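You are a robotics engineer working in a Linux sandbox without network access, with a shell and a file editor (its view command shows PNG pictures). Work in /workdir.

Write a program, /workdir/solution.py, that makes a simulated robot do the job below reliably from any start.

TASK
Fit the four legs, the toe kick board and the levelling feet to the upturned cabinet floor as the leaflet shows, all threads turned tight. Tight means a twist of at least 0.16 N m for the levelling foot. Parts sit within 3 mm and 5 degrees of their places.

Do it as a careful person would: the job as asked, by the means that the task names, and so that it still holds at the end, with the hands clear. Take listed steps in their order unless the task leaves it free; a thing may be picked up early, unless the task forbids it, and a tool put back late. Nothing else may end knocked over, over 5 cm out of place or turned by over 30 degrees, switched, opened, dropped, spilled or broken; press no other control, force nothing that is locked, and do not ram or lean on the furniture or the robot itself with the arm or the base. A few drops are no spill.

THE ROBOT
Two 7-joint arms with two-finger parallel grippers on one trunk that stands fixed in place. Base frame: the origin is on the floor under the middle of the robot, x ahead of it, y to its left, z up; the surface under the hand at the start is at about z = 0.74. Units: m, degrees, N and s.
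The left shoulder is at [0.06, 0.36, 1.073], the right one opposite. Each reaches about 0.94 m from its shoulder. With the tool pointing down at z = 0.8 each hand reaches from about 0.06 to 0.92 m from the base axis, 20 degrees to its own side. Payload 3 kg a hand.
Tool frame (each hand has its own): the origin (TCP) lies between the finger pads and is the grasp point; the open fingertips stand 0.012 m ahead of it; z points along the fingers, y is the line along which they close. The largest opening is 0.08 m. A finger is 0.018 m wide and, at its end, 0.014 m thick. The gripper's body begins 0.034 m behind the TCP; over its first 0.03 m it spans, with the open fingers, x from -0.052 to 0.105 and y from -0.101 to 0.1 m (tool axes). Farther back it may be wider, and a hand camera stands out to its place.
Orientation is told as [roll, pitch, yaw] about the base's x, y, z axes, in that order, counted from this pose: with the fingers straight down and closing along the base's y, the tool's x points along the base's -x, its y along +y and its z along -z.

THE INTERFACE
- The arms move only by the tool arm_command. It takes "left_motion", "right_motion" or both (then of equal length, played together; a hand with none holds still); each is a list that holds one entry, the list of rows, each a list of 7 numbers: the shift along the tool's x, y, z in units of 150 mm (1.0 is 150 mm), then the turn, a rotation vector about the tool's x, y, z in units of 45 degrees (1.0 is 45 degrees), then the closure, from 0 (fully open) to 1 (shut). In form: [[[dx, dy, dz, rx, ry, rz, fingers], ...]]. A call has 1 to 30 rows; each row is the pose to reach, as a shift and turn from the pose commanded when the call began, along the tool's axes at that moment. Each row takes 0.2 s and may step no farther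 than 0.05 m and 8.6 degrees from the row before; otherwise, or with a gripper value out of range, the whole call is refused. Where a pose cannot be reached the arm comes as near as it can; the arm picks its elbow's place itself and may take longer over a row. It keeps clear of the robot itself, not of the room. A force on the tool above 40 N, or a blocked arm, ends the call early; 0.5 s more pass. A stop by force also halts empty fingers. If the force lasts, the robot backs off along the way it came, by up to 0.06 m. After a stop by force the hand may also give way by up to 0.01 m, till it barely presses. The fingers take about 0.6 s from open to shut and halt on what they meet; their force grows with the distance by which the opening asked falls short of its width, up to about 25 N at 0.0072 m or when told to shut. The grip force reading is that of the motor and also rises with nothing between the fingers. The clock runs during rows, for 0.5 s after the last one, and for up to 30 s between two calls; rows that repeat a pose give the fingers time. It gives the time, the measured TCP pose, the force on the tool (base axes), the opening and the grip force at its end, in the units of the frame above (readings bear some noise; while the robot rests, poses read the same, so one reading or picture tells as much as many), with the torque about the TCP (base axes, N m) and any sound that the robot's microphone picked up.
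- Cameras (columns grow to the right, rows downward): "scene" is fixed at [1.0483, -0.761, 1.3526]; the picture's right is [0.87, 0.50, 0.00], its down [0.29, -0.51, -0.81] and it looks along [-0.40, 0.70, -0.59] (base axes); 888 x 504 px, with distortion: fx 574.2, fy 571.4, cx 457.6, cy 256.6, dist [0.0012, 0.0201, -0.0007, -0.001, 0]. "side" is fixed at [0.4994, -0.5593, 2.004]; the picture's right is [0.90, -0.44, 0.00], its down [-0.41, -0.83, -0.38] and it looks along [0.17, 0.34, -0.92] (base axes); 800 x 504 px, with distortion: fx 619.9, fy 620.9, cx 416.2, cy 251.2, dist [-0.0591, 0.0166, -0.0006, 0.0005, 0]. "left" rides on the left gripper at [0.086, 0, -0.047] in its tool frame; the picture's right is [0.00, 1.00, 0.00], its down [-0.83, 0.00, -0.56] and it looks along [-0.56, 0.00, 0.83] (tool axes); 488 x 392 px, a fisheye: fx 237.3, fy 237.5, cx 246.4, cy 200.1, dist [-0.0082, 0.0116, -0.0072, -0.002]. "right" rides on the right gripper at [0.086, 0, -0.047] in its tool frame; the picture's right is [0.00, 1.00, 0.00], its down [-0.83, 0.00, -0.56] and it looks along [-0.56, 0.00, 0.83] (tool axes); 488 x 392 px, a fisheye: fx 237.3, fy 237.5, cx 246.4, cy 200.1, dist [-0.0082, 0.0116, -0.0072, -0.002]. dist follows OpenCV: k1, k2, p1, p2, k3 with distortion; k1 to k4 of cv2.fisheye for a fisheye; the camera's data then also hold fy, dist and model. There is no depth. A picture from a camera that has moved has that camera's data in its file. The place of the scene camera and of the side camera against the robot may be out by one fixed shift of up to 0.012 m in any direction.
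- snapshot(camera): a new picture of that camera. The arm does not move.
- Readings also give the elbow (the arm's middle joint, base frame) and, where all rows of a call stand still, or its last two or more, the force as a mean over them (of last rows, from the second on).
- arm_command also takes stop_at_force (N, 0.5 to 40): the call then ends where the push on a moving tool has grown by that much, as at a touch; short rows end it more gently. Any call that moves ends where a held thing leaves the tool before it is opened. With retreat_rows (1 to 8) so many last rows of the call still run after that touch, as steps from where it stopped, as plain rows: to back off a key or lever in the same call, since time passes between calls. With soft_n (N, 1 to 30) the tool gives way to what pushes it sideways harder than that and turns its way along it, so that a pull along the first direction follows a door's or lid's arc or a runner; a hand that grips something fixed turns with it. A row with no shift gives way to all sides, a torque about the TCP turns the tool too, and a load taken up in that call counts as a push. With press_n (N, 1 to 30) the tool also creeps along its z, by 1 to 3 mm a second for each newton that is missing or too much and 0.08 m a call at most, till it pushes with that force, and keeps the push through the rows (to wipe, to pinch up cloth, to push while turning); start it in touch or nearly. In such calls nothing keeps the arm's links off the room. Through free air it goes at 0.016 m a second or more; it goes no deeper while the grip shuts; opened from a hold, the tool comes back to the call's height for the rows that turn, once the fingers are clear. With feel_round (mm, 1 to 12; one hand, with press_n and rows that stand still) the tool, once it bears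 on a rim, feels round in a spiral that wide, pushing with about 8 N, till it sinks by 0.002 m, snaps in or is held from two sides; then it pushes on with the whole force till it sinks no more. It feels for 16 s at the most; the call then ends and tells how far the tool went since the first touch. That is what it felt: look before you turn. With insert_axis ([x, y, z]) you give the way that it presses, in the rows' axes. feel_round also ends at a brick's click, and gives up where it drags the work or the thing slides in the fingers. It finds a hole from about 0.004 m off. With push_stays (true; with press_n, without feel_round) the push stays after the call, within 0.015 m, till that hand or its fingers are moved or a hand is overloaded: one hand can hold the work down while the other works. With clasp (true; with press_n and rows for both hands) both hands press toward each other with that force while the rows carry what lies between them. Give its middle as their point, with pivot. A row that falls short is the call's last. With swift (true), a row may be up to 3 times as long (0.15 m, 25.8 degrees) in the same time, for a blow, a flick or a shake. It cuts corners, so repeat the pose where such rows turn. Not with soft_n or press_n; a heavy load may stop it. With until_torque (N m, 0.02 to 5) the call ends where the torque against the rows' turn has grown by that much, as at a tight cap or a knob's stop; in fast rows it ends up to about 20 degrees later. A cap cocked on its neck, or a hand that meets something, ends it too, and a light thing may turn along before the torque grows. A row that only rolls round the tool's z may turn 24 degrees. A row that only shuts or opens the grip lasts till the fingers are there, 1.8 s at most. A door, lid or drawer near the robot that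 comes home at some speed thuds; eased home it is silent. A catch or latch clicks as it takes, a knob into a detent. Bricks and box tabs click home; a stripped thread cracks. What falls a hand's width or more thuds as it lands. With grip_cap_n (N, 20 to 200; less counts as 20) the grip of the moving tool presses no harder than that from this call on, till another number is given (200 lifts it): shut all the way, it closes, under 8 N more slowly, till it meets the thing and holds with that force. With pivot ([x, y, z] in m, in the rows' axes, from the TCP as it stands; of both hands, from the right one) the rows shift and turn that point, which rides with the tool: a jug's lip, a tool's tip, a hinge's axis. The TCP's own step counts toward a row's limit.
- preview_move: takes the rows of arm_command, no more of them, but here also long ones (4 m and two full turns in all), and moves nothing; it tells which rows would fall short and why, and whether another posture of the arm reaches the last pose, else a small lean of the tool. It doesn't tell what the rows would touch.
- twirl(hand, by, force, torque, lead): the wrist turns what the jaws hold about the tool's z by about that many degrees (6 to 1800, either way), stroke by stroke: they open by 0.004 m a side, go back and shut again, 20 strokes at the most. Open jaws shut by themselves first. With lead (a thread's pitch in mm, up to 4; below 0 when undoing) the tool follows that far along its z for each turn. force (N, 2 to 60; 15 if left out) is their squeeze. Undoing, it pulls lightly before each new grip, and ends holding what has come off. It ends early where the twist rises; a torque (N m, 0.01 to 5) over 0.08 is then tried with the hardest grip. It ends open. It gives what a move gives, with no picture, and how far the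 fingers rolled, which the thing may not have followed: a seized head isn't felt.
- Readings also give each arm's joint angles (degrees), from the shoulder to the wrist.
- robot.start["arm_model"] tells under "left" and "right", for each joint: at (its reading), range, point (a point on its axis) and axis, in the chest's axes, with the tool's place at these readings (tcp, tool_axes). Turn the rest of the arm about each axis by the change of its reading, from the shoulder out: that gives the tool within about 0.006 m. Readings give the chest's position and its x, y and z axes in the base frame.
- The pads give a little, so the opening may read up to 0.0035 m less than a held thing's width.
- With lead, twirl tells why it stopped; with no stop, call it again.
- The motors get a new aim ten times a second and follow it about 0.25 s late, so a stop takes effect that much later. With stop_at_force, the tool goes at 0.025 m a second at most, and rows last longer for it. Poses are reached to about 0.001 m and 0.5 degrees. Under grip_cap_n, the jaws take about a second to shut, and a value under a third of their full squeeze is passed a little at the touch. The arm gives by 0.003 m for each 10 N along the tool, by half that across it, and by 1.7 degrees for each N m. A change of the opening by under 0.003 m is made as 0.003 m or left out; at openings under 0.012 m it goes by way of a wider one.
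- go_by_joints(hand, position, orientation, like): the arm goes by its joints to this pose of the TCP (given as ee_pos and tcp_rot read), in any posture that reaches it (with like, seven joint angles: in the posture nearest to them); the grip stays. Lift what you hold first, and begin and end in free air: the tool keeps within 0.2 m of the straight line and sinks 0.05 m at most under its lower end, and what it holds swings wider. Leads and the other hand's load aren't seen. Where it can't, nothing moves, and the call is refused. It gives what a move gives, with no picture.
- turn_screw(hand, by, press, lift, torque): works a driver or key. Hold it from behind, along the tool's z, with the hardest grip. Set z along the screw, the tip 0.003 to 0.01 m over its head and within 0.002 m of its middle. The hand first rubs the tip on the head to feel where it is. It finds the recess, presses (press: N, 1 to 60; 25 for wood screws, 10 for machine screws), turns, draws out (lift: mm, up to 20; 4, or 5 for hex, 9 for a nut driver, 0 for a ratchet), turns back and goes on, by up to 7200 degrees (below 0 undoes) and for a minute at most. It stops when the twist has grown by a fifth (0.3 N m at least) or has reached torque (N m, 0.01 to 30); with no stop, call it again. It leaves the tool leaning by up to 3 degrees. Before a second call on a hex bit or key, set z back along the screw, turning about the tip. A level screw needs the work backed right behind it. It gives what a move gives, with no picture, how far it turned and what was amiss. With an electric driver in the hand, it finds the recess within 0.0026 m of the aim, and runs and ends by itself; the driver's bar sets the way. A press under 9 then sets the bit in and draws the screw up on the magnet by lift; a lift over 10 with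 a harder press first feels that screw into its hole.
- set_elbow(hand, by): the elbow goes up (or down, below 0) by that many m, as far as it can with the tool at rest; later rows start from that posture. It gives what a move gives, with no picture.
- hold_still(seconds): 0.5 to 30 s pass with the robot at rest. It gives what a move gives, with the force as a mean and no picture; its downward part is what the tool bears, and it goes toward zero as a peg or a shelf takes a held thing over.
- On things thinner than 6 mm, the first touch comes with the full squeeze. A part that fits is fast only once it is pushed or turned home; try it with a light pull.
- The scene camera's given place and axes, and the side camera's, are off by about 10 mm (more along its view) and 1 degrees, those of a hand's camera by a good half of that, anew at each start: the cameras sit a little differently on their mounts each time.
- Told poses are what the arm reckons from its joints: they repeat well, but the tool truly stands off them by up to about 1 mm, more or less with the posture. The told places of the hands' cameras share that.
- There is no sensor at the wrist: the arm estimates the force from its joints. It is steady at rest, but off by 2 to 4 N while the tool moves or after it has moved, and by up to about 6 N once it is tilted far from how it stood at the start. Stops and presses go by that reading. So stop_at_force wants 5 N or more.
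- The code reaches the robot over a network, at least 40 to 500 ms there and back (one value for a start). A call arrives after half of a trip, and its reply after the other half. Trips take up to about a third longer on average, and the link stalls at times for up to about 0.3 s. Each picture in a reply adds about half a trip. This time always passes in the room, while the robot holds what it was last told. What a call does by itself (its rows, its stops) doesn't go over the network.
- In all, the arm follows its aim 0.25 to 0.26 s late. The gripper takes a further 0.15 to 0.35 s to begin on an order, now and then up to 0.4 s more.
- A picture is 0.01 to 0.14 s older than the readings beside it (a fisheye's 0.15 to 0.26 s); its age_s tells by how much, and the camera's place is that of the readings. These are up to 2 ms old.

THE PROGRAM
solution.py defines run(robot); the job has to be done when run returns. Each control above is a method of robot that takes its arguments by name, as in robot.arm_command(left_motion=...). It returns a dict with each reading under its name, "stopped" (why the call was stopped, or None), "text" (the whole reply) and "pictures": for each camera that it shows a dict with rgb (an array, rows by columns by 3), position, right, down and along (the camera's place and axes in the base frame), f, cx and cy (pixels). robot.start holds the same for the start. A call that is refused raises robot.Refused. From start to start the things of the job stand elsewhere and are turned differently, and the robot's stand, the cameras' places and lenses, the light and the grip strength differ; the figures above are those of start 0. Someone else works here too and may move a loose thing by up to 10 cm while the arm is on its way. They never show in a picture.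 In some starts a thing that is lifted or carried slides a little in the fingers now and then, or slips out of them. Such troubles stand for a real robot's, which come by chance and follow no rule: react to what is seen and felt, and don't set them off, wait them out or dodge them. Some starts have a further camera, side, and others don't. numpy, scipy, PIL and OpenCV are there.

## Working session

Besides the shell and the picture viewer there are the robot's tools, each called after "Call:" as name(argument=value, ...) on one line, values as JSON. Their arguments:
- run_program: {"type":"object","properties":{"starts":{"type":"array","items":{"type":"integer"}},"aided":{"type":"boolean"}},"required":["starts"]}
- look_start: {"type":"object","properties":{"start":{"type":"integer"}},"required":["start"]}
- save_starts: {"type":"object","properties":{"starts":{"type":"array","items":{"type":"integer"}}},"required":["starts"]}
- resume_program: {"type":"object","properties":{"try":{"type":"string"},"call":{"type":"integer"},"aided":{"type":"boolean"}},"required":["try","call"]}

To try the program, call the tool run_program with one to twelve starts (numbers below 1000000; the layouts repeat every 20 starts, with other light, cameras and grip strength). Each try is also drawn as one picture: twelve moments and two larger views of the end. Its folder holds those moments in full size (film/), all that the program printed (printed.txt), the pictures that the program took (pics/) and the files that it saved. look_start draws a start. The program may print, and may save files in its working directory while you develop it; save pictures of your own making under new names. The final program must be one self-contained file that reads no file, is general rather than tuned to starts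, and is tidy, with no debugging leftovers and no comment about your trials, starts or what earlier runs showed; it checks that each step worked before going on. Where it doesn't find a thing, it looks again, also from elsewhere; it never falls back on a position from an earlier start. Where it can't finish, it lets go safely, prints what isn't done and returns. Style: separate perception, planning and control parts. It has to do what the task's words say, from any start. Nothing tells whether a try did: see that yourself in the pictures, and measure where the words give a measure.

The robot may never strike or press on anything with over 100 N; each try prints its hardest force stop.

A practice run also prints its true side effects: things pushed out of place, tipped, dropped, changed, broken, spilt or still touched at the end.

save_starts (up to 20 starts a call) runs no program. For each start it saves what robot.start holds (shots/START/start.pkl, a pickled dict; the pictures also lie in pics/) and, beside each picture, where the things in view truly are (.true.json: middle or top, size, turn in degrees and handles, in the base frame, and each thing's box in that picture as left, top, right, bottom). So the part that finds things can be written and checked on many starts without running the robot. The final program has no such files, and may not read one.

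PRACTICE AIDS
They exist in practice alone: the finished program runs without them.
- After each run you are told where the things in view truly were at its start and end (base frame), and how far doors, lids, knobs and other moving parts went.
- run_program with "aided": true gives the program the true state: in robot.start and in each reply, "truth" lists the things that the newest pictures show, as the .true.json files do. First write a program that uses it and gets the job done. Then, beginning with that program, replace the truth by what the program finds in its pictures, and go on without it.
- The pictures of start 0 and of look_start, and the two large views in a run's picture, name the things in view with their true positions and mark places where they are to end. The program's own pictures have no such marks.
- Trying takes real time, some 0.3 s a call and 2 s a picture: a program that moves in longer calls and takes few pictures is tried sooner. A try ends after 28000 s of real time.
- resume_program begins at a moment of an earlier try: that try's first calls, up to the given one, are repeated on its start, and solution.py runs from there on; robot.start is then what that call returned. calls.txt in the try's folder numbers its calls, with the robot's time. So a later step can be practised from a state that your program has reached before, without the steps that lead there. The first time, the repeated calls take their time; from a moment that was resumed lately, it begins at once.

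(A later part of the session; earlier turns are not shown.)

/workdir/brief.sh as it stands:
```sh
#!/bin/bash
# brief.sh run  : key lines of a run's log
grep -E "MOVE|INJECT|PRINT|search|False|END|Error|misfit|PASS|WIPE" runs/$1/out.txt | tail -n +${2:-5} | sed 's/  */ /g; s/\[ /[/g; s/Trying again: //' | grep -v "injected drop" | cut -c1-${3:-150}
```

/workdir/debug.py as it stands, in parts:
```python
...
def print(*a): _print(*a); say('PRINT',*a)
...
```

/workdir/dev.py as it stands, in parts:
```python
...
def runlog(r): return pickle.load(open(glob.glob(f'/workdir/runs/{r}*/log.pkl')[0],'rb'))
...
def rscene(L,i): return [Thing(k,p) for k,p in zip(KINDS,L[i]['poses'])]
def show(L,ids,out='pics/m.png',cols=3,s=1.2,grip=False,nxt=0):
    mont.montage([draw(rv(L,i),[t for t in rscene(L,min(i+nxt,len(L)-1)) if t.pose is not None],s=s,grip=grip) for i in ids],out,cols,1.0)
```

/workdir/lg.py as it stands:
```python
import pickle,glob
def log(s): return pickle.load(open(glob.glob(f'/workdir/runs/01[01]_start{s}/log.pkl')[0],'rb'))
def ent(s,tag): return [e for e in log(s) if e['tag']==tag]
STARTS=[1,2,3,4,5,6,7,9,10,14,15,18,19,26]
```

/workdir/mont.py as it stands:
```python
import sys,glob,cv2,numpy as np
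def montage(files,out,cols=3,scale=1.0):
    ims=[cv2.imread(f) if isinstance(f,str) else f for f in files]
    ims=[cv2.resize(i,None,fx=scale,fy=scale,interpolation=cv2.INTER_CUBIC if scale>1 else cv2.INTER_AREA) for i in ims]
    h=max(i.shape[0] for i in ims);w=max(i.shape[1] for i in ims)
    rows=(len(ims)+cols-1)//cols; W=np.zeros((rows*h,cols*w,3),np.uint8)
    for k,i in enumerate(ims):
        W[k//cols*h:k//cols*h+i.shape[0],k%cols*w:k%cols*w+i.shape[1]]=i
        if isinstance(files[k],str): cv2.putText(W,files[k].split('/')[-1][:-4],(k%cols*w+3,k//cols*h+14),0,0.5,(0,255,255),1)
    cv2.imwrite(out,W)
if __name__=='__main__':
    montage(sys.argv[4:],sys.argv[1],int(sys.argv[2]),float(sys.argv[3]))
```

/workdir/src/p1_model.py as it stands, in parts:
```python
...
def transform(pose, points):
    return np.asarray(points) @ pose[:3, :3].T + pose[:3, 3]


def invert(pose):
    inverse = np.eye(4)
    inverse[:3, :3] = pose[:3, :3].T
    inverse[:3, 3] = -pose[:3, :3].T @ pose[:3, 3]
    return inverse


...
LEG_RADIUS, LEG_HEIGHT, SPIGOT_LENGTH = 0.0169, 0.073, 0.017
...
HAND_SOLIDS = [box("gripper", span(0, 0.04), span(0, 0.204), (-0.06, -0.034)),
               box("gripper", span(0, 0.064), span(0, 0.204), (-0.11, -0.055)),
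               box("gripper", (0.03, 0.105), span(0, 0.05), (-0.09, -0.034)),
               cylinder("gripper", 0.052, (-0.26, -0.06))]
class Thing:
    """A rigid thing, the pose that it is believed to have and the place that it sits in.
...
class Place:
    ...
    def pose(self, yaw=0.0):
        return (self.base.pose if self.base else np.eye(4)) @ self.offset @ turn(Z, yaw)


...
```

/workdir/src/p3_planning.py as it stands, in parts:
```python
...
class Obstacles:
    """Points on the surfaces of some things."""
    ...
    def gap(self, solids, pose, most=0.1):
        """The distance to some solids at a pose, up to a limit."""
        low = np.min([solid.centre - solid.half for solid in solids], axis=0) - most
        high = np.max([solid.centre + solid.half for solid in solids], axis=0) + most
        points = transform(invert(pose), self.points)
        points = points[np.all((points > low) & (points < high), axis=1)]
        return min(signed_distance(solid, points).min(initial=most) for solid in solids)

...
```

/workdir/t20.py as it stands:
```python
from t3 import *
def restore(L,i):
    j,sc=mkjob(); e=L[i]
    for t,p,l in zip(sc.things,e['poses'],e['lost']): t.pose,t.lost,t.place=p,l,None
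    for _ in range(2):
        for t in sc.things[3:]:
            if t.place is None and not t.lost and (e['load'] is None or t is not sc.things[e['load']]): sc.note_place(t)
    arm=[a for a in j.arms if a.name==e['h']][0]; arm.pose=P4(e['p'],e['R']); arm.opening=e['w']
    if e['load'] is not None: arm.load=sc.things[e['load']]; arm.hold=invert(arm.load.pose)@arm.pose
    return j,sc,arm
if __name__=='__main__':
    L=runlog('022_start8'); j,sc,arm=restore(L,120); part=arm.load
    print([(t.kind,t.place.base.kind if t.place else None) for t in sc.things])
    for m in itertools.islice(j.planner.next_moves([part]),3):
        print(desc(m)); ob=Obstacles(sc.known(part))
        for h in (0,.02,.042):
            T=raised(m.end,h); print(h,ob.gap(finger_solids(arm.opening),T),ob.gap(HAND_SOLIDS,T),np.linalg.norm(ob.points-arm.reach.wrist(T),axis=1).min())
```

Call:
run_program(starts=[111,112,113,114,115,116,117,118,119,120])

```text
start 111: the program ran to its end; ended at 896 s after 303 calls; force stops 0; side effects: none; picture: runs/028_start111/film.png
truly, at the start (base frame, m): cabinet floor middle [0.771, -0.168, 0.76], turned -76.0 degrees; cabinet leg middle [0.655, 0.135, 0.798], turned -90.0 degrees; cabinet leg middle [0.725, 0.135, 0.798], turned -90.0 degrees; cabinet leg middle [0.795, 0.135, 0.798], turned -90.0 degrees; cabinet leg middle [0.865, 0.135, 0.798], turned -90.0 degrees; toe kick board middle [0.76, -0.473, 0.794], turned 180.0 degrees; levelling foot middle [0.655, 0.065, 0.765], turned -90.0 degrees; levelling foot middle [0.725, 0.065, 0.765], turned -90.0 degrees; levelling foot middle [0.795, 0.065, 0.765], turned -90.0 degrees; levelling foot middle [0.865, 0.065, 0.765], turned -90.0 degrees
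truly, at the end (base frame, m): cabinet floor middle [0.697, -0.201, 0.76], turned -90.0 degrees; cabinet leg middle [0.623, -0.306, 0.808], turned -90.0 degrees; cabinet leg middle [0.772, -0.306, 0.808], turned -89.0 degrees; cabinet leg middle [0.622, -0.096, 0.808], turned -90.0 degrees; cabinet leg middle [0.772, -0.095, 0.808], turned -89.0 degrees; toe kick board middle [0.785, -0.201, 0.804], turned -90.0 degrees; levelling foot middle [0.623, -0.306, 0.848], turned -119.0 degrees; levelling foot middle [0.772, -0.306, 0.848], turned -119.0 degrees; levelling foot middle [0.622, -0.096, 0.848], turned -119.0 degrees; levelling foot middle [0.772, -0.095, 0.848], turned -90.0 degrees

start 112: the program ran to its end; ended at 992 s after 337 calls; force stops 0; side effects: none; picture: runs/028_start112/film.png
truly, at the start (base frame, m): cabinet floor middle [0.774, -0.17, 0.76], turned -91.0 degrees; cabinet leg middle [0.655, 0.135, 0.798], turned -90.0 degrees; cabinet leg middle [0.725, 0.135, 0.798], turned -90.0 degrees; cabinet leg middle [0.795, 0.135, 0.798], turned -90.0 degrees; cabinet leg middle [0.865, 0.135, 0.798], turned -90.0 degrees; toe kick board middle [0.76, -0.473, 0.794], turned 180.0 degrees; levelling foot middle [0.655, 0.065, 0.765], turned -90.0 degrees; levelling foot middle [0.725, 0.065, 0.765], turned -90.0 degrees; levelling foot middle [0.795, 0.065, 0.765], turned -90.0 degrees; levelling foot middle [0.865, 0.065, 0.765], turned -90.0 degrees
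truly, at the end (base frame, m): cabinet floor middle [0.71, -0.211, 0.76], turned -92.0 degrees; cabinet leg middle [0.63, -0.313, 0.808], turned -92.0 degrees; cabinet leg middle [0.78, -0.32, 0.808], turned -92.0 degrees; cabinet leg middle [0.639, -0.104, 0.808], turned -92.0 degrees; cabinet leg middle [0.789, -0.11, 0.808], turned -92.0 degrees; toe kick board middle [0.798, -0.215, 0.804], turned -92.0 degrees; levelling foot middle [0.63, -0.313, 0.848], turned -132.0 degrees; levelling foot middle [0.78, -0.32, 0.848], turned -121.0 degrees; levelling foot middle [0.639, -0.104, 0.848], turned -122.0 degrees; levelling foot middle [0.789, -0.11, 0.848], turned -92.0 degrees

start 113: the program ran to its end; ended at 968 s after 305 calls; force stops 0; side effects: none; picture: runs/028_start113/film.png
truly, at the start (base frame, m): cabinet floor middle [0.74, -0.196, 0.76], turned -93.0 degrees; cabinet leg middle [0.655, 0.135, 0.798], turned -90.0 degrees; cabinet leg middle [0.725, 0.135, 0.798], turned -90.0 degrees; cabinet leg middle [0.795, 0.135, 0.798], turned -90.0 degrees; cabinet leg middle [0.865, 0.135, 0.798], turned -90.0 degrees; toe kick board middle [0.76, -0.473, 0.794], turned 180.0 degrees; levelling foot middle [0.655, 0.065, 0.765], turned -90.0 degrees; levelling foot middle [0.725, 0.065, 0.765], turned -90.0 degrees; levelling foot middle [0.795, 0.065, 0.765], turned -90.0 degrees; levelling foot middle [0.865, 0.065, 0.765], turned -90.0 degrees
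truly, at the end (base frame, m): cabinet floor middle [0.699, -0.209, 0.76], turned -91.0 degrees; cabinet leg middle [0.622, -0.312, 0.808], turned -91.0 degrees; cabinet leg middle [0.771, -0.316, 0.808], turned -90.0 degrees; cabinet leg middle [0.627, -0.102, 0.808], turned -91.0 degrees; cabinet leg middle [0.777, -0.105, 0.808], turned -91.0 degrees; toe kick board middle [0.786, -0.211, 0.804], turned -91.0 degrees; levelling foot middle [0.622, -0.312, 0.848], turned -151.0 degrees; levelling foot middle [0.771, -0.316, 0.848], turned -121.0 degrees; levelling foot middle [0.627, -0.102, 0.848], turned -151.0 degrees; levelling foot middle [0.777, -0.105, 0.848], turned -90.0 degrees

start 114: the program ran to its end; ended at 941 s after 311 calls; force stops 0; side effects: none; picture: runs/028_start114/film.png
truly, at the start (base frame, m): cabinet floor middle [0.742, -0.221, 0.76], turned -72.0 degrees; cabinet leg middle [0.655, 0.135, 0.798], turned -90.0 degrees; cabinet leg middle [0.725, 0.135, 0.798], turned -90.0 degrees; cabinet leg middle [0.795, 0.135, 0.798], turned -90.0 degrees; cabinet leg middle [0.865, 0.135, 0.798], turned -90.0 degrees; toe kick board middle [0.76, -0.473, 0.794], turned 180.0 degrees; levelling foot middle [0.655, 0.065, 0.765], turned -90.0 degrees; levelling foot middle [0.725, 0.065, 0.765], turned -90.0 degrees; levelling foot middle [0.795, 0.065, 0.765], turned -90.0 degrees; levelling foot middle [0.865, 0.065, 0.765], turned -90.0 degrees
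truly, at the end (base frame, m): cabinet floor middle [0.699, -0.216, 0.76], turned -90.0 degrees; cabinet leg middle [0.624, -0.322, 0.808], turned -90.0 degrees; cabinet leg middle [0.774, -0.32, 0.808], turned -90.0 degrees; cabinet leg middle [0.623, -0.111, 0.808], turned -89.0 degrees; cabinet leg middle [0.773, -0.11, 0.808], turned -89.0 degrees; toe kick board middle [0.786, -0.215, 0.804], turned -90.0 degrees; levelling foot middle [0.774, -0.32, 0.848], turned -120.0 degrees; levelling foot middle [0.624, -0.322, 0.848], turned -90.0 degrees; levelling foot middle [0.623, -0.111, 0.848], turned -89.0 degrees; levelling foot middle [0.773, -0.11, 0.848], turned -89.0 degrees

start 115: the program ran to its end; ended at 916 s after 312 calls; force stops 0; side effects: none; picture: runs/028_start115/film.png
truly, at the start (base frame, m): cabinet floor middle [0.767, -0.201, 0.76], turned -114.0 degrees; cabinet leg middle [0.655, 0.135, 0.798], turned -90.0 degrees; cabinet leg middle [0.725, 0.135, 0.798], turned -90.0 degrees; cabinet leg middle [0.795, 0.135, 0.798], turned -90.0 degrees; cabinet leg middle [0.865, 0.135, 0.798], turned -90.0 degrees; toe kick board middle [0.76, -0.472, 0.794], turned -180.0 degrees; levelling foot middle [0.655, 0.065, 0.765], turned -90.0 degrees; levelling foot middle [0.725, 0.065, 0.765], turned -90.0 degrees; levelling foot middle [0.795, 0.065, 0.765], turned -90.0 degrees; levelling foot middle [0.865, 0.065, 0.765], turned -90.0 degrees
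truly, at the end (base frame, m): cabinet floor middle [0.705, -0.214, 0.76], turned -95.0 degrees; cabinet leg middle [0.621, -0.312, 0.808], turned -95.0 degrees; cabinet leg middle [0.77, -0.326, 0.808], turned -94.0 degrees; cabinet leg middle [0.64, -0.103, 0.808], turned -95.0 degrees; cabinet leg middle [0.789, -0.117, 0.808], turned -95.0 degrees; toe kick board middle [0.792, -0.222, 0.804], turned -95.0 degrees; levelling foot middle [0.621, -0.312, 0.848], turned -123.0 degrees; levelling foot middle [0.77, -0.326, 0.848], turned -94.0 degrees; levelling foot middle [0.64, -0.103, 0.848], turned -155.0 degrees; levelling foot middle [0.789, -0.117, 0.848], turned -95.0 degrees

start 116: the program ran to its end; ended at 1093 s after 324 calls; force stops 0; side effects: none; picture: runs/028_start116/film.png
truly, at the start (base frame, m): cabinet floor middle [0.767, -0.167, 0.76], turned -85.0 degrees; cabinet leg middle [0.655, 0.135, 0.798], turned -90.0 degrees; cabinet leg middle [0.725, 0.135, 0.798], turned -90.0 degrees; cabinet leg middle [0.795, 0.135, 0.798], turned -90.0 degrees; cabinet leg middle [0.865, 0.135, 0.798], turned -90.0 degrees; toe kick board middle [0.76, -0.472, 0.794], turned -180.0 degrees; levelling foot middle [0.655, 0.065, 0.765], turned -90.0 degrees; levelling foot middle [0.725, 0.065, 0.765], turned -90.0 degrees; levelling foot middle [0.795, 0.065, 0.765], turned -90.0 degrees; levelling foot middle [0.865, 0.065, 0.765], turned -90.0 degrees
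truly, at the end (base frame, m): cabinet floor middle [0.697, -0.202, 0.76], turned -91.0 degrees; cabinet leg middle [0.621, -0.307, 0.808], turned -90.0 degrees; cabinet leg middle [0.771, -0.308, 0.808], turned -90.0 degrees; cabinet leg middle [0.623, -0.097, 0.808], turned -91.0 degrees; cabinet leg middle [0.773, -0.098, 0.808], turned -90.0 degrees; toe kick board middle [0.785, -0.203, 0.804], turned -91.0 degrees; levelling foot middle [0.621, -0.307, 0.848], turned -119.0 degrees; levelling foot middle [0.771, -0.308, 0.848], turned -119.0 degrees; levelling foot middle [0.623, -0.097, 0.848], turned -119.0 degrees; levelling foot middle [0.773, -0.098, 0.848], turned -90.0 degrees

start 117: the program ran to its end; ended at 945 s after 322 calls; force stops 0; side effects: none; picture: runs/028_start117/film.png
truly, at the start (base frame, m): cabinet floor middle [0.749, -0.182, 0.76], turned -82.0 degrees; cabinet leg middle [0.655, 0.135, 0.798], turned -90.0 degrees; cabinet leg middle [0.725, 0.135, 0.798], turned -90.0 degrees; cabinet leg middle [0.795, 0.135, 0.798], turned -90.0 degrees; cabinet leg middle [0.865, 0.135, 0.798], turned -90.0 degrees; toe kick board middle [0.76, -0.473, 0.794], turned 180.0 degrees; levelling foot middle [0.655, 0.065, 0.765], turned -90.0 degrees; levelling foot middle [0.725, 0.065, 0.765], turned -90.0 degrees; levelling foot middle [0.795, 0.065, 0.765], turned -90.0 degrees; levelling foot middle [0.865, 0.065, 0.765], turned -90.0 degrees
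truly, at the end (base frame, m): cabinet floor middle [0.697, -0.206, 0.76], turned -92.0 degrees; cabinet leg middle [0.619, -0.308, 0.808], turned -91.0 degrees; cabinet leg middle [0.769, -0.313, 0.808], turned -92.0 degrees; cabinet leg middle [0.626, -0.098, 0.808], turned -92.0 degrees; cabinet leg middle [0.775, -0.103, 0.808], turned -91.0 degrees; toe kick board middle [0.785, -0.208, 0.804], turned -92.0 degrees; levelling foot middle [0.619, -0.308, 0.848], turned -121.0 degrees; levelling foot middle [0.769, -0.313, 0.848], turned -122.0 degrees; levelling foot middle [0.626, -0.098, 0.848], turned -122.0 degrees; levelling foot middle [0.775, -0.103, 0.848], turned -90.0 degrees
Trying again: the floor is not where it was

start 118: the program ran to its end; ended at 953 s after 313 calls; force stops 0; side effects: none; picture: runs/028_start118/film.png
truly, at the start (base frame, m): cabinet floor middle [0.777, -0.197, 0.76], turned -108.0 degrees; cabinet leg middle [0.655, 0.135, 0.798], turned -90.0 degrees; cabinet leg middle [0.725, 0.135, 0.798], turned -90.0 degrees; cabinet leg middle [0.795, 0.135, 0.798], turned -90.0 degrees; cabinet leg middle [0.865, 0.135, 0.798], turned -90.0 degrees; toe kick board middle [0.76, -0.472, 0.794], turned -180.0 degrees; levelling foot middle [0.655, 0.065, 0.765], turned -90.0 degrees; levelling foot middle [0.725, 0.065, 0.765], turned -90.0 degrees; levelling foot middle [0.795, 0.065, 0.765], turned -90.0 degrees; levelling foot middle [0.865, 0.065, 0.765], turned -90.0 degrees
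truly, at the end (base frame, m): cabinet floor middle [0.71, -0.222, 0.76], turned -97.0 degrees; cabinet leg middle [0.772, -0.335, 0.808], turned -96.0 degrees; cabinet leg middle [0.623, -0.318, 0.808], turned -97.0 degrees; cabinet leg middle [0.648, -0.109, 0.808], turned -96.0 degrees; cabinet leg middle [0.797, -0.126, 0.808], turned -96.0 degrees; toe kick board middle [0.797, -0.232, 0.804], turned -97.0 degrees; levelling foot middle [0.797, -0.126, 0.848], turned -96.0 degrees; levelling foot middle [0.772, -0.335, 0.848], turned -126.0 degrees; levelling foot middle [0.648, -0.109, 0.848], turned -155.0 degrees; levelling foot middle [0.623, -0.318, 0.848], turned -127.0 degrees

start 119: the program ran to its end; ended at 1187 s after 405 calls; force stops 0; side effects: none; picture: runs/028_start119/film.png
truly, at the start (base frame, m): cabinet floor middle [0.763, -0.176, 0.76], turned -67.0 degrees; cabinet leg middle [0.655, 0.135, 0.798], turned -90.0 degrees; cabinet leg middle [0.725, 0.135, 0.798], turned -90.0 degrees; cabinet leg middle [0.795, 0.135, 0.798], turned -90.0 degrees; cabinet leg middle [0.865, 0.135, 0.798], turned -90.0 degrees; toe kick board middle [0.76, -0.473, 0.794], turned 180.0 degrees; levelling foot middle [0.655, 0.065, 0.765], turned -90.0 degrees; levelling foot middle [0.725, 0.065, 0.765], turned -90.0 degrees; levelling foot middle [0.795, 0.065, 0.765], turned -90.0 degrees; levelling foot middle [0.865, 0.065, 0.765], turned -90.0 degrees
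truly, at the end (base frame, m): cabinet floor middle [0.708, -0.215, 0.76], turned -87.0 degrees; cabinet leg middle [0.789, -0.316, 0.808], turned -86.0 degrees; cabinet leg middle [0.64, -0.324, 0.808], turned -86.0 degrees; cabinet leg middle [0.628, -0.115, 0.808], turned 92.0 degrees; cabinet leg middle [0.777, -0.106, 0.808], turned -87.0 degrees; toe kick board middle [0.796, -0.21, 0.804], turned -87.0 degrees; levelling foot middle [0.789, -0.316, 0.848], turned -116.0 degrees; levelling foot middle [0.64, -0.324, 0.848], turned -86.0 degrees; levelling foot middle [0.628, -0.115, 0.848], turned -147.0 degrees; levelling foot middle [0.777, -0.106, 0.848], turned -92.0 degrees
Trying again: the fingers did not get round the leg

start 120: the program ran to its end; ended at 1183 s after 390 calls; force stops 0; side effects: none; picture: runs/028_start120/film.png
truly, at the start (base frame, m): cabinet floor middle [0.773, -0.178, 0.76], turned -95.0 degrees; cabinet leg middle [0.655, 0.135, 0.798], turned -90.0 degrees; cabinet leg middle [0.725, 0.135, 0.798], turned -90.0 degrees; cabinet leg middle [0.795, 0.135, 0.798], turned -90.0 degrees; cabinet leg middle [0.865, 0.135, 0.798], turned -90.0 degrees; toe kick board middle [0.76, -0.473, 0.794], turned 180.0 degrees; levelling foot middle [0.655, 0.065, 0.765], turned -90.0 degrees; levelling foot middle [0.725, 0.065, 0.765], turned -90.0 degrees; levelling foot middle [0.795, 0.065, 0.765], turned -90.0 degrees; levelling foot middle [0.865, 0.065, 0.765], turned -90.0 degrees
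truly, at the end (base frame, m): cabinet floor middle [0.701, -0.213, 0.76], turned -91.0 degrees; cabinet leg middle [0.775, -0.319, 0.808], turned -90.0 degrees; cabinet leg middle [0.625, -0.317, 0.808], turned -90.0 degrees; cabinet leg middle [0.627, -0.108, 0.808], turned -90.0 degrees; cabinet leg middle [0.777, -0.109, 0.808], turned -91.0 degrees; toe kick board middle [0.788, -0.214, 0.804], turned -90.0 degrees; levelling foot middle [0.625, -0.317, 0.848], turned -119.0 degrees; levelling foot middle [0.775, -0.319, 0.848], turned -91.0 degrees; levelling foot middle [0.627, -0.108, 0.848], turned -120.0 degrees; levelling foot middle [0.777, -0.109, 0.848], turned -91.0 degrees
Trying again: the board left the fingers
```

```bash
cd /workdir; rm -rf src_bak3; cp -r src src_bak3; wc -l solution.py; grep -B10 -A30 -m1 "PRINT Trying again: the fingers did not" runs/028_start119/out.txt | sed 's/  */ /g' | cut -c1-190
```

```text
1965 solution.py
 375.5 v52 refit floor True q0.99/1 [ 709. -214.1 760.6] y-86.0 t0.1
 375.5 v52 refit rack True q0.89/1 [762.1 96.8 770.3] y-0.4 t0.1
 375.5 spigot q0.81/24 [632.7 10.8 756.8] y142.5 t89.5
 375.5 v52 search leg True q-1.00/0 [632.7 10.8 756.8] y142.5 t89.5 
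 402.9 spigot q0.71/19 [630.5 13.2 757. ] y131.6 t88.9
 402.9 v56 search leg True q-1.00/0 [630.5 13.2 757. ] y131.6 t88.9 
 402.9 MOVE call 188 leg left cost 7.01 [608.7 12.6 759.8] tilt 39 roll -78 -> [ 625.2 -113.1 830.7] tilt 50 roll 42 floor
 411.8 v57 refit leg True q0.60/1 [628.6 12.2 757.1] y131.8 t88.8
 416.9 192 arm_command {'stop_at_force': 10} [0.6068, 0.011, 0.7725] F [0.5, -0.6, 3.2] w 0.058 ['stopped in row 6 (left hand): FORCE; t']
 418.1 193 arm_command {'stop_at_force': 12} [0.6067, 0.0108, 0.7723] F [-2.2, -1.2, 2.7] w 0.058 ['stopped in row 2 (left hand): FORCE; t']
 418.1 PRINT Trying again: the fingers did not get round the leg
 421.5 FIND leg
 442.9 v61 refit floor True q0.98/1 [ 709.1 -211.1 760.3] y-85.5 t0.1
 442.9 v61 refit rack True q0.98/1 [758.9 99.6 770.4] y-0.1 t0.0
 442.9 spigot q0.81/24 [630.5 12.8 757.3] y131.7 t89.6
 442.9 v61 search leg True q-1.00/0 [630.5 12.8 757.3] y131.7 t89.6 
 442.9 MOVE call 205 leg left cost 8.56 [592.3 11.6 760.5] tilt 60 roll -48 -> [ 624. -110.5 846.8] tilt 30 roll 44 floor
 452.9 v62 refit leg True q0.64/1 [628.6 12.4 757.3] y131.4 t89.4
 458.0 209 arm_command {'stop_at_force': 10} [0.5902, 0.0106, 0.7608] F [-2.5, -0.8, 2.5] w 0.058 []
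 462.3 v63 held leg True q0.94/2 [628. 12.5 791. ] y133.4 t89.3 in tool [31.5 -0.3 60.6]
 462.3 spigot q0.83/9 [628. 12.5 791. ] y134.8 t89.3
 470.5 v64 held leg True q0.95/2 [ 625.2 -112.4 856. ] y-85.8 t0.1 in tool [31.5 -0.3 60.6]
 470.5 v64 refit floor True q0.98/1 [ 709.3 -211.8 760.3] y-85.4 t0.1
 472.8 v65 held leg True q0.97/2 [ 626. -113. 830.7] y-85.3 t0.1 in tool [31.5 -0.3 60.6]
 472.8 v65 refit floor True q0.98/1 [ 709.4 -212. 760. ] y-85.4 t0.1
 476.3 219 arm_command {'stop_at_force': 10} [0.6248, -0.111, 0.8553] F [-1.0, -2.4, 0.1] w 0.0327 []
 477.4 220 arm_command {'stop_at_force': 10} [0.6246, -0.1108, 0.8553] F [1.8, -0.4, -0.8] w 0.0327 []
 478.7 221 arm_command {'stop_at_force': 10} [0.6237, -0.1111, 0.8486] F [3.8, 0.4, 5.3] w 0.0325 []
 478.7 v66 held leg True q0.95/2 [ 625.1 -113.5 808.7] y-85.3 t0.2 in tool [31.5 -0.3 60.6]
 482.9 v67 refit floor True q0.96/1 [ 709.2 -212. 760. ] y-85.4 t0.1
 482.9 v67 refit leg True q0.97/1 [ 626.1 -113.7 808.2] y-85.4 t0.6
 482.9 INSPECT
 505.0 v71 refit floor True q0.99/1 [ 710.3 -213.3 760.6] y-86.0 t0.2
 505.0 v71 refit leg True q0.92/1 [ 792.7 -312.2 808. ] y4.0 t1.2
 505.0 misfit 0.25 [ 0.7 0.6 -0.3]
 505.0 v71 refit leg True q0.83/1 [ 643.1 -323.4 809.2] y4.3 t0.8
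 505.0 misfit 0.21 [ 0.6 -0.1 0.5]
 505.0 v71 refit leg True q0.88/1 [ 627.4 -114.3 808.6] y-85.9 t1.5
 505.0 misfit 0.29 [-1.4 -0.5 -0.2]
 505.0 v71 refit leg True q0.88/1 [ 777. -103.3 809. ] y-1.0 t0.9
 505.0 misfit 0.2 [-1.2 -0. 0.5]
```

```bash
cd /workdir && echo == 117; grep -B7 -A5 -m1 "floor is not where" runs/028_start117/out.txt | sed 's/  */ /g' | cut -c1-190; echo == 120; ./brief.sh 028_start120 10 | head -30; echo == torque; for s in 111 112 113 114 115 116 117 118 119 120; do echo -n "$s: "; grep -c "twist at the wrist rose" runs/028_start$s/out.txt; done
```

```text
== 117
 112.2 v15 search board True q0.86/19 [ 760.8 -472.3 793.3] y-179.8 t0.1 
 112.2 v15 search holder True q0.93/4 [ 761.2 -500.3 739.4] y0.4 t0.0 
 112.2 MOVE call 38 floor right cost 0.25 [ 689.6 -295.6 777.8] tilt 0 roll -43 -> [ 618.9 -305.9 778.1] tilt 0 roll -51 table
 126.1 v16 refit floor True q0.95/1 [ 749.4 -182.2 760.9] y-81.8 t0.1
 130.6 42 arm_command {'stop_at_force': 10} [0.6901, -0.2963, 0.7788] F [-0.4, -0.1, 1.2] w 0.06 []
 135.9 44 arm_command {'stop_at_force': 25} [0.6188, -0.3053, 0.7776] F [3.0, 2.4, -2.2] w 0.0371 []
 138.9 v17 refit floor False q0.03/1 [ 693.7 -200.8 759.9] y-90.0 t0.2
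 138.9 PRINT Trying again: the floor is not where it was
 138.9 FIND floor
 153.8 v21 refit rack True q0.98/1 [760.2 101.3 769.8] y0.4 t0.0
 153.8 v21 search floor True q0.97/10 [ 728.5 -271.3 760. ] y-89.9 t0.1 
 153.8 MOVE call 56 floor right cost 0.25 [ 653.7 -376.4 778. ] tilt 0 roll -43 -> [ 618.9 -305.9 778.1] tilt 0 roll -51 table
 164.6 v22 refit floor True q0.95/1 [ 726.3 -271.2 760.8] y-89.8 t0.1
== 120
 179.8 MOVE call 69 leg right cost 0.79 [725.2 134.5 818.3] tilt 10 roll -52 -> [625.6 -317.8 828.3] tilt 10 roll -17 floor
 218.9 MOVE call 91 leg left cost 0.01 [794.3 134.8 818.7] tilt 0 roll 32 -> [627.2 -107.8 828.3] tilt 0 roll 54 floor
 251.7 MOVE call 112 leg left cost 1.70 [863.7 135. 820. ] tilt 20 roll 28 -> [775.8 -107.2 831.4] tilt 20 roll 48 floor
 308.2 misfit 0.22 [-0.9 1. -0.1]
 308.2 misfit 0.23 [0. -0.2 0.6]
 308.2 misfit 0.38 [-1.2 0.4 -0.2]
 308.2 misfit 0.33 [-1.9 -0.4 0.7]
 308.2 MOVE call 143 board right cost 0.16 [758.7 -500.9 819. ] tilt 0 roll -34 -> [815.6 -215.5 828. ] tilt 0 roll 33 floor
 326.3 PRINT the board left the fingers
 347.0 v51 search board True q0.94/20 [745.4 -452.5 773.8] y12.1 t116.7 
 347.0 MOVE call 162 board right cost 12.62 [695.2 -447.1 813.3] tilt 18 roll -54 -> [759.2 -775.1 804.1] tilt 45 roll 97 table
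 368.8 MOVE LAY [759.2 -775.1 804.1] tilt 145
 404.7 v56 refit rack False q0.00/1 [760.2 98.7 770. ] y0.3 t0.0
 404.7 v56 search board True q0.90/20 [736.1 -727.9 774.6] y-58.3 t90.0 
 404.7 MOVE call 186 board right cost 8.80 [683.1 -637.3 787.1] tilt 30 roll 26 -> [638.1 -814. 802.1] tilt 25 roll 146 table
 426.6 MOVE LAY [638.1 -814. 802.1] tilt 145
 461.0 v61 refit rack False q0.00/1 [760.2 98.7 770. ] y0.3 t0.0
 461.0 v61 search board True q0.89/20 [739.8 -750.9 774.7] y60.6 t89.8 
 461.0 MOVE call 209 board right cost 12.23 [789.4 -658.4 787. ] tilt 60 roll 102 -> [632.8 -810.9 784.5] tilt 35 roll -31 table
 483.7 MOVE LAY [632.8 -810.9 784.5] tilt 5
 519.4 v66 refit rack False q0.25/1 [760.2 98.7 770. ] y0.3 t0.0
 519.4 v66 search board True q0.88/20 [721.4 -749.8 787.1] y-135.4 t0.4 
 519.4 MOVE call 231 board right cost 0.62 [741. -769.6 811.3] tilt 0 roll 31 -> [816.9 -214. 827.9] tilt 0 roll 33 floor
 581.4 misfit 0.39 [-1.6 -0.4 1. ]
 581.4 MOVE call 262 foot right cost 0.30 [655.8 63.2 785.2] tilt 1 roll -50 -> [623.9 -317.3 882.4] tilt 1 roll -50 leg
 616.3 MOVE call 283 foot right cost 0.34 [725.5 64.4 782.8] tilt 0 roll -63 -> [774.3 -318.8 878.5] tilt 0 roll -34 leg
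 641.5 v86 refit leg False q0.75/1 [775.5 -318.4 807.9] y-0.8 t0.7
 655.0 MOVE call 305 foot left cost 0.16 [794.3 64.1 783.2] tilt 5 roll 52 -> [627.7 -109.3 878.8] tilt 3 roll 39 leg
 688.2 MOVE call 326 foot left cost 2.13 [862.4 66.8 785.7] tilt 20 roll 33 -> [772.3 -107.9 881.2] tilt 19 roll 49 leg
1177.3 misfit 0.1 [0.2 0.4 -0.9]
== torque
111: 4
112: 4
113: 4
114: 4
115: 4
116: 4
117: 4
118: 4
119: 4
120: 4
```

```bash
cd /workdir && awk '$1>195 && $1<376' runs/028_start119/out.txt | sed 's/  */ /g' | cut -c1-175
```

```text
 198.2 75 arm_command {'stop_at_force': 10} [0.725, 0.1353, 0.8182] F [-0.3, 0.2, 0.5] w 0.057 []
 202.4 v26 held leg True q0.92/2 [723.9 134.7 830.6] y-0.8 t0.3 in tool [ 8.5 -0.3 47. ]
 202.4 spigot q0.76/9 [723.9 134.7 830.6] y-1.1 t0.3
 211.1 v27 held leg True q0.96/2 [ 622.1 -311.3 856.6] y-0.9 t0.1 in tool [ 8.5 -0.2 46.9]
 211.1 v27 refit floor True q0.97/1 [ 698.1 -207.9 760.5] y-90.8 t0.0
 213.3 v28 held leg True q0.96/2 [ 621.8 -311.3 831.5] y-0.9 t0.1 in tool [ 8.4 -0.2 46.8]
 213.3 v28 refit floor True q0.97/1 [ 698. -207.6 760.6] y-90.8 t0.1
 216.9 85 arm_command {'stop_at_force': 10} [0.6221, -0.3112, 0.8354] F [-0.8, 1.1, -0.8] w 0.034 []
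 218.0 86 arm_command {'stop_at_force': 10} [0.622, -0.3112, 0.8354] F [-1.1, 1.1, -0.8] w 0.034 []
 219.4 87 arm_command {'stop_at_force': 10} [0.6221, -0.3115, 0.8285] F [0.8, 0.2, 1.7] w 0.034 []
 219.4 v29 held leg True q0.94/2 [ 621.3 -311.9 808.8] y-0.5 t0.3 in tool [ 8.4 -0.2 46.7]
 223.6 v30 refit floor True q0.97/1 [ 698. -207.7 760.4] y-90.8 t0.0
 223.6 v30 refit leg True q0.97/1 [ 622.1 -311.3 808.3] y-0.5 t0.2
 227.6 MOVE call 93 leg left cost 0.01 [794.1 133.9 818.5] tilt 0 roll 31 -> [ 624.4 -101.7 828.4] tilt 0 roll 54 floor
 232.9 v31 refit rack True q0.98/1 [759.6 99.7 770. ] y-0.1 t0.0
 232.9 v31 refit leg True q0.97/1 [794.9 134.4 798.1] y-0.1 t0.3
 238.0 97 arm_command {'stop_at_force': 10} [0.7949, 0.1346, 0.8186] F [0.6, -2.3, 0.4] w 0.058 []
 242.4 v32 held leg True q0.96/2 [794.3 134.4 829.8] y-0.1 t0.3 in tool [-0.4 -0.3 48.4]
 242.4 spigot q0.82/9 [794.3 134.4 829.8] y0.3 t0.3
 249.6 v33 held leg True q0.96/2 [ 623.8 -101.3 855.2] y-0.7 t0.1 in tool [-0.4 -0.3 48.2]
 249.6 v33 refit floor True q0.97/1 [ 697. -206.7 759.9] y-90.3 t0.0
 251.9 v34 held leg True q0.96/2 [ 622.6 -101.8 830.8] y-0.7 t0.1 in tool [-0.4 -0.3 48.1]
 251.9 v34 refit floor True q0.98/1 [ 697.1 -206.8 760.1] y-90.2 t0.1
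 255.4 107 arm_command {'stop_at_force': 10} [0.6228, -0.1013, 0.8354] F [2.3, -1.6, 0.5] w 0.034 []
 256.6 108 arm_command {'stop_at_force': 10} [0.6223, -0.1014, 0.8353] F [2.3, -1.6, 0.9] w 0.034 []
 257.9 109 arm_command {'stop_at_force': 10} [0.6226, -0.1016, 0.8286] F [-0.8, -0.7, 3.9] w 0.034 []
 257.9 v35 held leg True q0.94/2 [ 622.6 -102.3 808.6] y-0.1 t0.2 in tool [-0.4 -0.2 48.1]
 261.9 v36 refit floor True q0.98/1 [ 697. -206.8 759.9] y-90.3 t0.1
 261.9 v36 refit leg True q0.97/1 [ 623.2 -102.1 807.8] y-0.2 t0.2
 261.9 MOVE call 114 leg left cost 1.49 [863.4 134.9 820.9] tilt 20 roll 28 -> [ 771.7 -101.8 830.8] tilt 20 roll 48 floor
 266.5 v37 refit rack True q0.97/1 [758.7 99.9 770.3] y-0.1 t0.0
 266.5 v37 refit leg True q0.98/1 [864.4 134.3 798.2] y-0.1 t0.6
 271.7 118 arm_command {'stop_at_force': 10} [0.8638, 0.1348, 0.8214] F [0.8, -2.3, 1.2] w 0.058 []
 276.1 v38 held leg True q0.97/2 [863.4 134.6 830.4] y-0.0 t0.9 in tool [16.6 -0.1 48.2]
 276.1 spigot q0.50/9 [863.4 134.6 830.4] y-8.0 t0.9
 283.9 v39 held leg True q0.97/2 [ 771.6 -102.9 855.4] y-0.3 t0.3 in tool [16.6 -0.1 48.1]
 283.9 v39 refit floor True q0.98/1 [ 696.9 -206.3 760.1] y-90.4 t0.0
 286.2 v40 held leg True q0.95/2 [ 772.5 -102.2 831.4] y-0.3 t0.2 in tool [16.5 -0.1 48. ]
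 286.2 v40 refit floor True q0.98/1 [ 696.9 -206.3 760.1] y-90.5 t0.0
 289.7 128 arm_command {'stop_at_force': 10} [0.7714, -0.1011, 0.8446] F [-0.9, -1.4, 2.0] w 0.034 ['stopped in row 3 (left hand): FORCE; t']
 290.9 129 arm_command {'stop_at_force': 14} [0.7715, -0.1011, 0.8446] F [-3.9, 0.9, 11.7] w 0.034 []
 293.9 131 arm_command {'stop_at_force': 10} [0.7727, -0.1016, 0.8455] F [-0.3, -0.8, 0.6] w 0.034 ['stopped in row 2 (left hand): FORCE; t']
 295.2 132 arm_command {'stop_at_force': 14} [0.7727, -0.1016, 0.8455] F [-4.0, 1.8, 11.9] w 0.034 []
 298.1 134 arm_command {'stop_at_force': 10} [0.7725, -0.1016, 0.8433] F [2.9, -1.0, 11.2] w 0.034 []
 301.4 136 arm_command {'stop_at_force': 10} [0.7723, -0.1018, 0.8462] F [1.0, -2.8, 0.9] w 0.034 ['stopped in row 2 (left hand): FORCE; t']
 302.7 137 arm_command {'stop_at_force': 14} [0.7724, -0.1019, 0.8462] F [-3.3, 0.3, 11.3] w 0.034 []
 305.9 139 arm_command {'stop_at_force': 10} [0.7722, -0.1013, 0.8406] F [4.2, -2.7, 3.8] w 0.034 []
 307.0 140 arm_command {'stop_at_force': 10} [0.7726, -0.1015, 0.8405] F [1.3, -4.7, 7.3] w 0.034 []
 308.3 141 arm_command {'stop_at_force': 10} [0.772, -0.1012, 0.8382] F [2.8, -4.8, -1.2] w 0.034 ['stopped in row 2 (left hand): FORCE; t']
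 309.7 142 arm_command {'stop_at_force': 14} [0.7719, -0.1012, 0.8381] F [-2.0, -3.1, 11.0] w 0.034 []
 309.7 v41 held leg True q0.92/2 [ 771.8 -101.8 815.5] y-10.3 t0.3 in tool [16.5 -0.1 47.8]
 311.9 v42 held leg True q0.87/2 [ 771.9 -101.2 821.5] y-2.6 t0.5 in tool [16.5 -0.1 47.8]
 311.9 v42 refit floor True q0.68/1 [ 705.3 -208.6 760.7] y-88.4 t0.1
 315.4 147 arm_command {'stop_at_force': 10} [0.7774, -0.1007, 0.8454] F [-0.3, -1.2, -0.2] w 0.034 ['stopped in row 3 (left hand): FORCE; t']
 316.6 148 arm_command {'stop_at_force': 14} [0.7764, -0.1, 0.844] F [-1.9, 1.6, 6.3] w 0.034 []
 319.6 150 arm_command {'stop_at_force': 10} [0.7769, -0.1005, 0.8449] F [-0.3, -2.4, 2.9] w 0.034 ['stopped in row 2 (left hand): FORCE; t']
 320.8 151 arm_command {'stop_at_force': 14} [0.7769, -0.1008, 0.8449] F [-1.5, 1.3, 12.9] w 0.034 []
 323.7 153 arm_command {'stop_at_force': 10} [0.777, -0.1009, 0.8391] F [2.0, -0.5, 0.8] w 0.034 []
 324.9 154 arm_command {'stop_at_force': 10} [0.7768, -0.1003, 0.8384] F [2.9, 0.3, 2.6] w 0.034 []
 326.2 155 arm_command {'stop_at_force': 10} [0.7765, -0.1011, 0.8312] F [2.9, 1.2, 4.0] w 0.034 []
 326.2 v43 held leg True q0.92/2 [ 776.6 -101.7 808.8] y-3.4 t0.3 in tool [16.5 -0.1 47.7]
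 330.4 v44 refit floor True q0.97/1 [ 709.6 -211.8 759.8] y-85.6 t0.0
 330.4 v44 refit leg True q0.85/1 [ 776.3 -101.5 807.8] y-0.6 t0.6
 330.4 INSPECT
 355.3 v48 refit floor True q1.00/1 [ 710.4 -213.3 760.6] y-86.0 t0.1
 355.3 v48 refit leg True q0.92/1 [ 792.7 -312.4 808.2] y4.0 t0.9
 355.3 misfit 0.19 [ 0.5 0.2 -0.1]
 355.3 v48 refit leg True q0.88/1 [ 643. -323.3 809. ] y4.3 t0.4
 355.3 misfit 0.14 [ 0.2 -0.1 0.3]
 355.3 v48 refit leg False q0.10/1 [ 629.1 -114.4 808.6] y4.1 t0.3
 355.3 v48 refit leg True q0.87/1 [ 777.2 -103.2 808.9] y-1.0 t0.7
 355.3 misfit 0.18 [-1. 0.1 0.4]
 355.3 FIND leg
 375.5 v52 refit floor True q0.99/1 [ 709. -214.1 760.6] y-86.0 t0.1
 375.5 v52 refit rack True q0.89/1 [762.1 96.8 770.3] y-0.4 t0.1
 375.5 spigot q0.81/24 [632.7 10.8 756.8] y142.5 t89.5
 375.5 v52 search leg True q-1.00/0 [632.7 10.8 756.8] y142.5 t89.5 
```

```bash
cd /workdir && cat > t29.py <<'EOF'
from dev import *
L=runlog('028_start119')
mont.montage([cv2.putText((255*(L[i]['pic']['rgb']/255.)**.7).astype('uint8')[...,::-1].copy(),f"v{i} t{L[i]['t']:.0f}",(5,20),0,.6,(0,255,255),2) for i in (38,40,41,42,43,44,45,46,47)],'pics/m.png',3,.9)
EOF
python t29.py; ls runs/028_start119/film
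```

```text
00_0s.png
01_43s.png
02_91s.png
03_146s.png
04_186s.png
05_266s.png
06_335s.png
07_467s.png
08_580s.png
09_839s.png
10_1010s.png
11_1187s.png
```

View /workdir/pics/m.png

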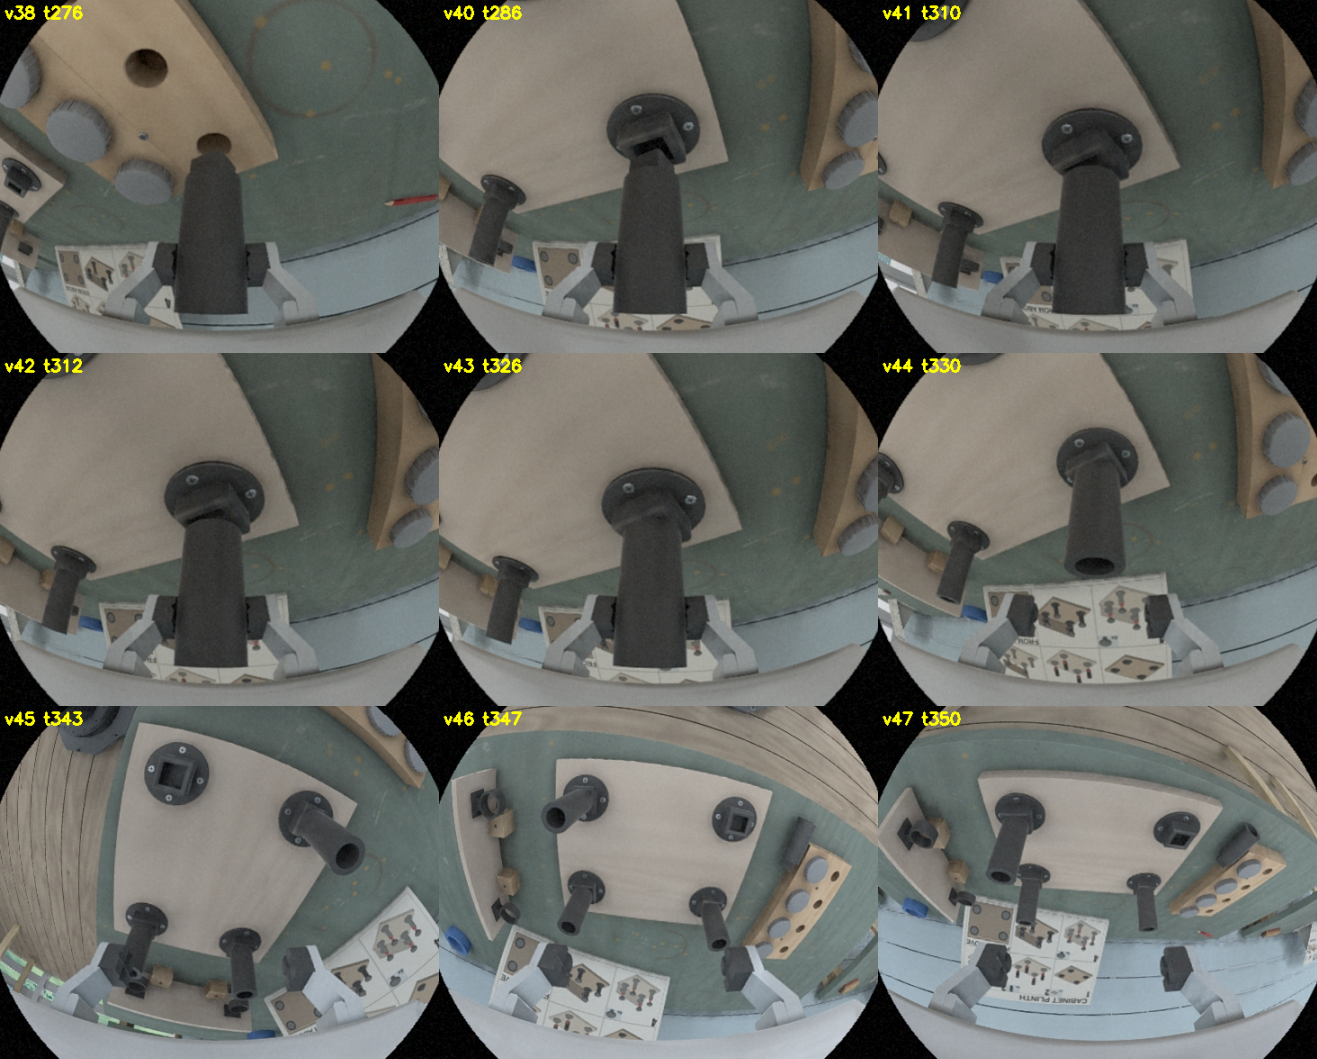

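```bash
cd /workdir && cat > t29.py <<'EOF'
from t20 import *
L=runlog('028_start119')
for i in (39,40,41,42,43,44):
    e=L[i]; T=P4(e['p'],e['R']); leg=Thing('leg',e['poses'][6]); ob=Obstacles([leg])
    print(i,leg.pose[:3,3]*1e3,'gaps to hand solids',[round(ob.gap([s],T)*1e3) for s in HAND_SOLIDS],'top in tool',transform(invert(T),transform(leg.pose,(0,0,LEG_HEIGHT)))*1e3)
EOF
python t29.py; python mont.py pics/m.png 2 0.8 runs/028_start119/film/05_266s.png runs/028_start119/film/06_335s.png; head -5 runs/028_start119/calls.txt >/dev/null
```

```text
39 [ 623.2  -102.07  779.8 ] gaps to hand solids [100, 97, 32, 91] top in tool [137.09 -55.54 -22.59]
40 [ 623.19 -101.45  779.96] gaps to hand solids [94, 83, 23, 75] top in tool [129.21 -55.91 -46.49]
41 [ 623.35 -101.33  779.94] gaps to hand solids [77, 65, 38, 70] top in tool [112.47 -78.94 -56.19]
42 [ 623.35 -101.33  779.94] gaps to hand solids [88, 76, 25, 71] top in tool [123.49 -61.86 -53.38]
43 [ 628.07 -106.27  780.41] gaps to hand solids [80, 68, 28, 66] top in tool [116.02 -68.06 -65.32]
44 [ 628.07 -106.27  780.41] gaps to hand solids [100, 97, 40, 95] top in tool [133.17 -65.48 -14.26]
```

View /workdir/pics/m.png

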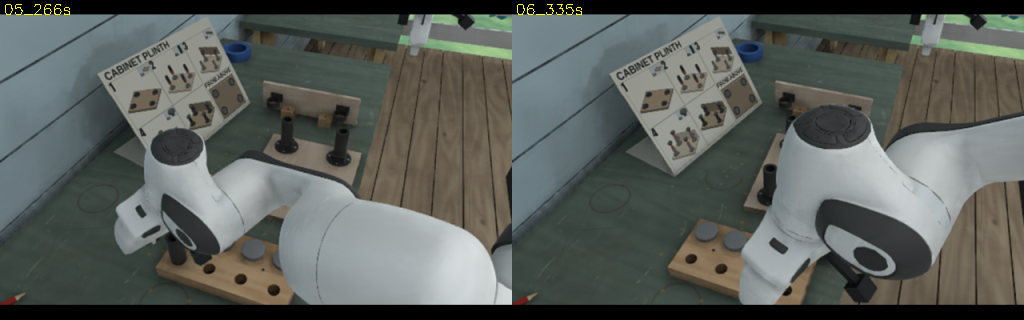

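```bash
cd /workdir; grep -h "spigot q" runs/02[68]_*/out.txt | grep "/9 " | sed 's/  */ /g' | awk '{q=$3; sub("q","",q); sub("/9","",q); y=$(NF-1); sub("y","",y); t=$NF; sub("t","",t); if (t+0<20) printf "%s:%s ", q, y}' | tr ' ' '\n' | sort | tr '\n' ' '; echo; for s in 112 114 115 116 118; do echo "== $s"; grep -E "MOVE" runs/028_start$s/out.txt | awk '{printf "%s(%s) ", $5, $4}'; echo; grep -E "FORCE" runs/028_start$s/out.txt | awk '{printf "%s ", $2}'; echo; done
```

```text
0.36:0.0 0.40:0.1 0.44:0.4 0.45:-0.2 0.50:-8.0 0.52:0.2 0.56:-0.1 0.63:9.2 0.67:-0.5 0.71:-0.6 0.75:0.1 0.76:-1.1 0.78:0.4 0.78:0.8 0.79:-0.4 0.80:-0.3 0.80:-0.9 0.81:-0.9 0.81:0.5 0.82:-0.2 0.82:-0.4 0.82:0.3 0.82:0.5 0.82:0.7 0.82:0.8 0.83:-0.2 0.83:-0.2 0.83:-0.3 0.83:0.1 0.83:0.2 0.83:0.4 0.84:0.3 0.84:0.4 0.84:0.4 0.84:0.8 0.85:-0.1 0.85:-0.2 0.85:-0.4 0.85:-1.7 0.85:0.4 0.85:0.5 0.86:-0.1 0.86:-0.4 0.86:0.4 0.86:1.2 0.87:-0.1 0.87:-0.3 0.87:0.0 0.87:0.2 0.87:0.2 0.88:-0.1 0.88:-0.2 0.88:-0.3 0.88:-0.5 0.88:0.2 0.88:0.3 0.88:0.3 0.88:0.6 0.88:0.6 0.88:0.7 0.89:0.0 0.89:0.9 0.90:-0.1 0.90:0.0 0.90:0.1 
== 112
floor(38) leg(48) leg(104) leg(126) leg(147) board(178) foot(210) foot(231) foot(253) foot(273) 
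64 65 67 70 71 73 83 84 86 87 89 90 92 93 95 96 192 
== 114
floor(38) leg(48) leg(69) leg(91) leg(112) board(143) foot(183) foot(204) foot(226) foot(247) 
157 158 165 166 
== 115
floor(38) floor(48) leg(58) leg(79) leg(101) leg(122) board(153) foot(185) foot(206) foot(228) foot(248) 
167 168 
== 116
floor(56) leg(66) leg(88) leg(111) leg(132) board(163) foot(196) foot(217) foot(240) foot(260) 
82 104 177 178 179 233 
== 118
floor(38) leg(48) floor(71) leg(81) leg(104) leg(125) board(156) foot(187) foot(208) foot(230) foot(250) 
97 
```

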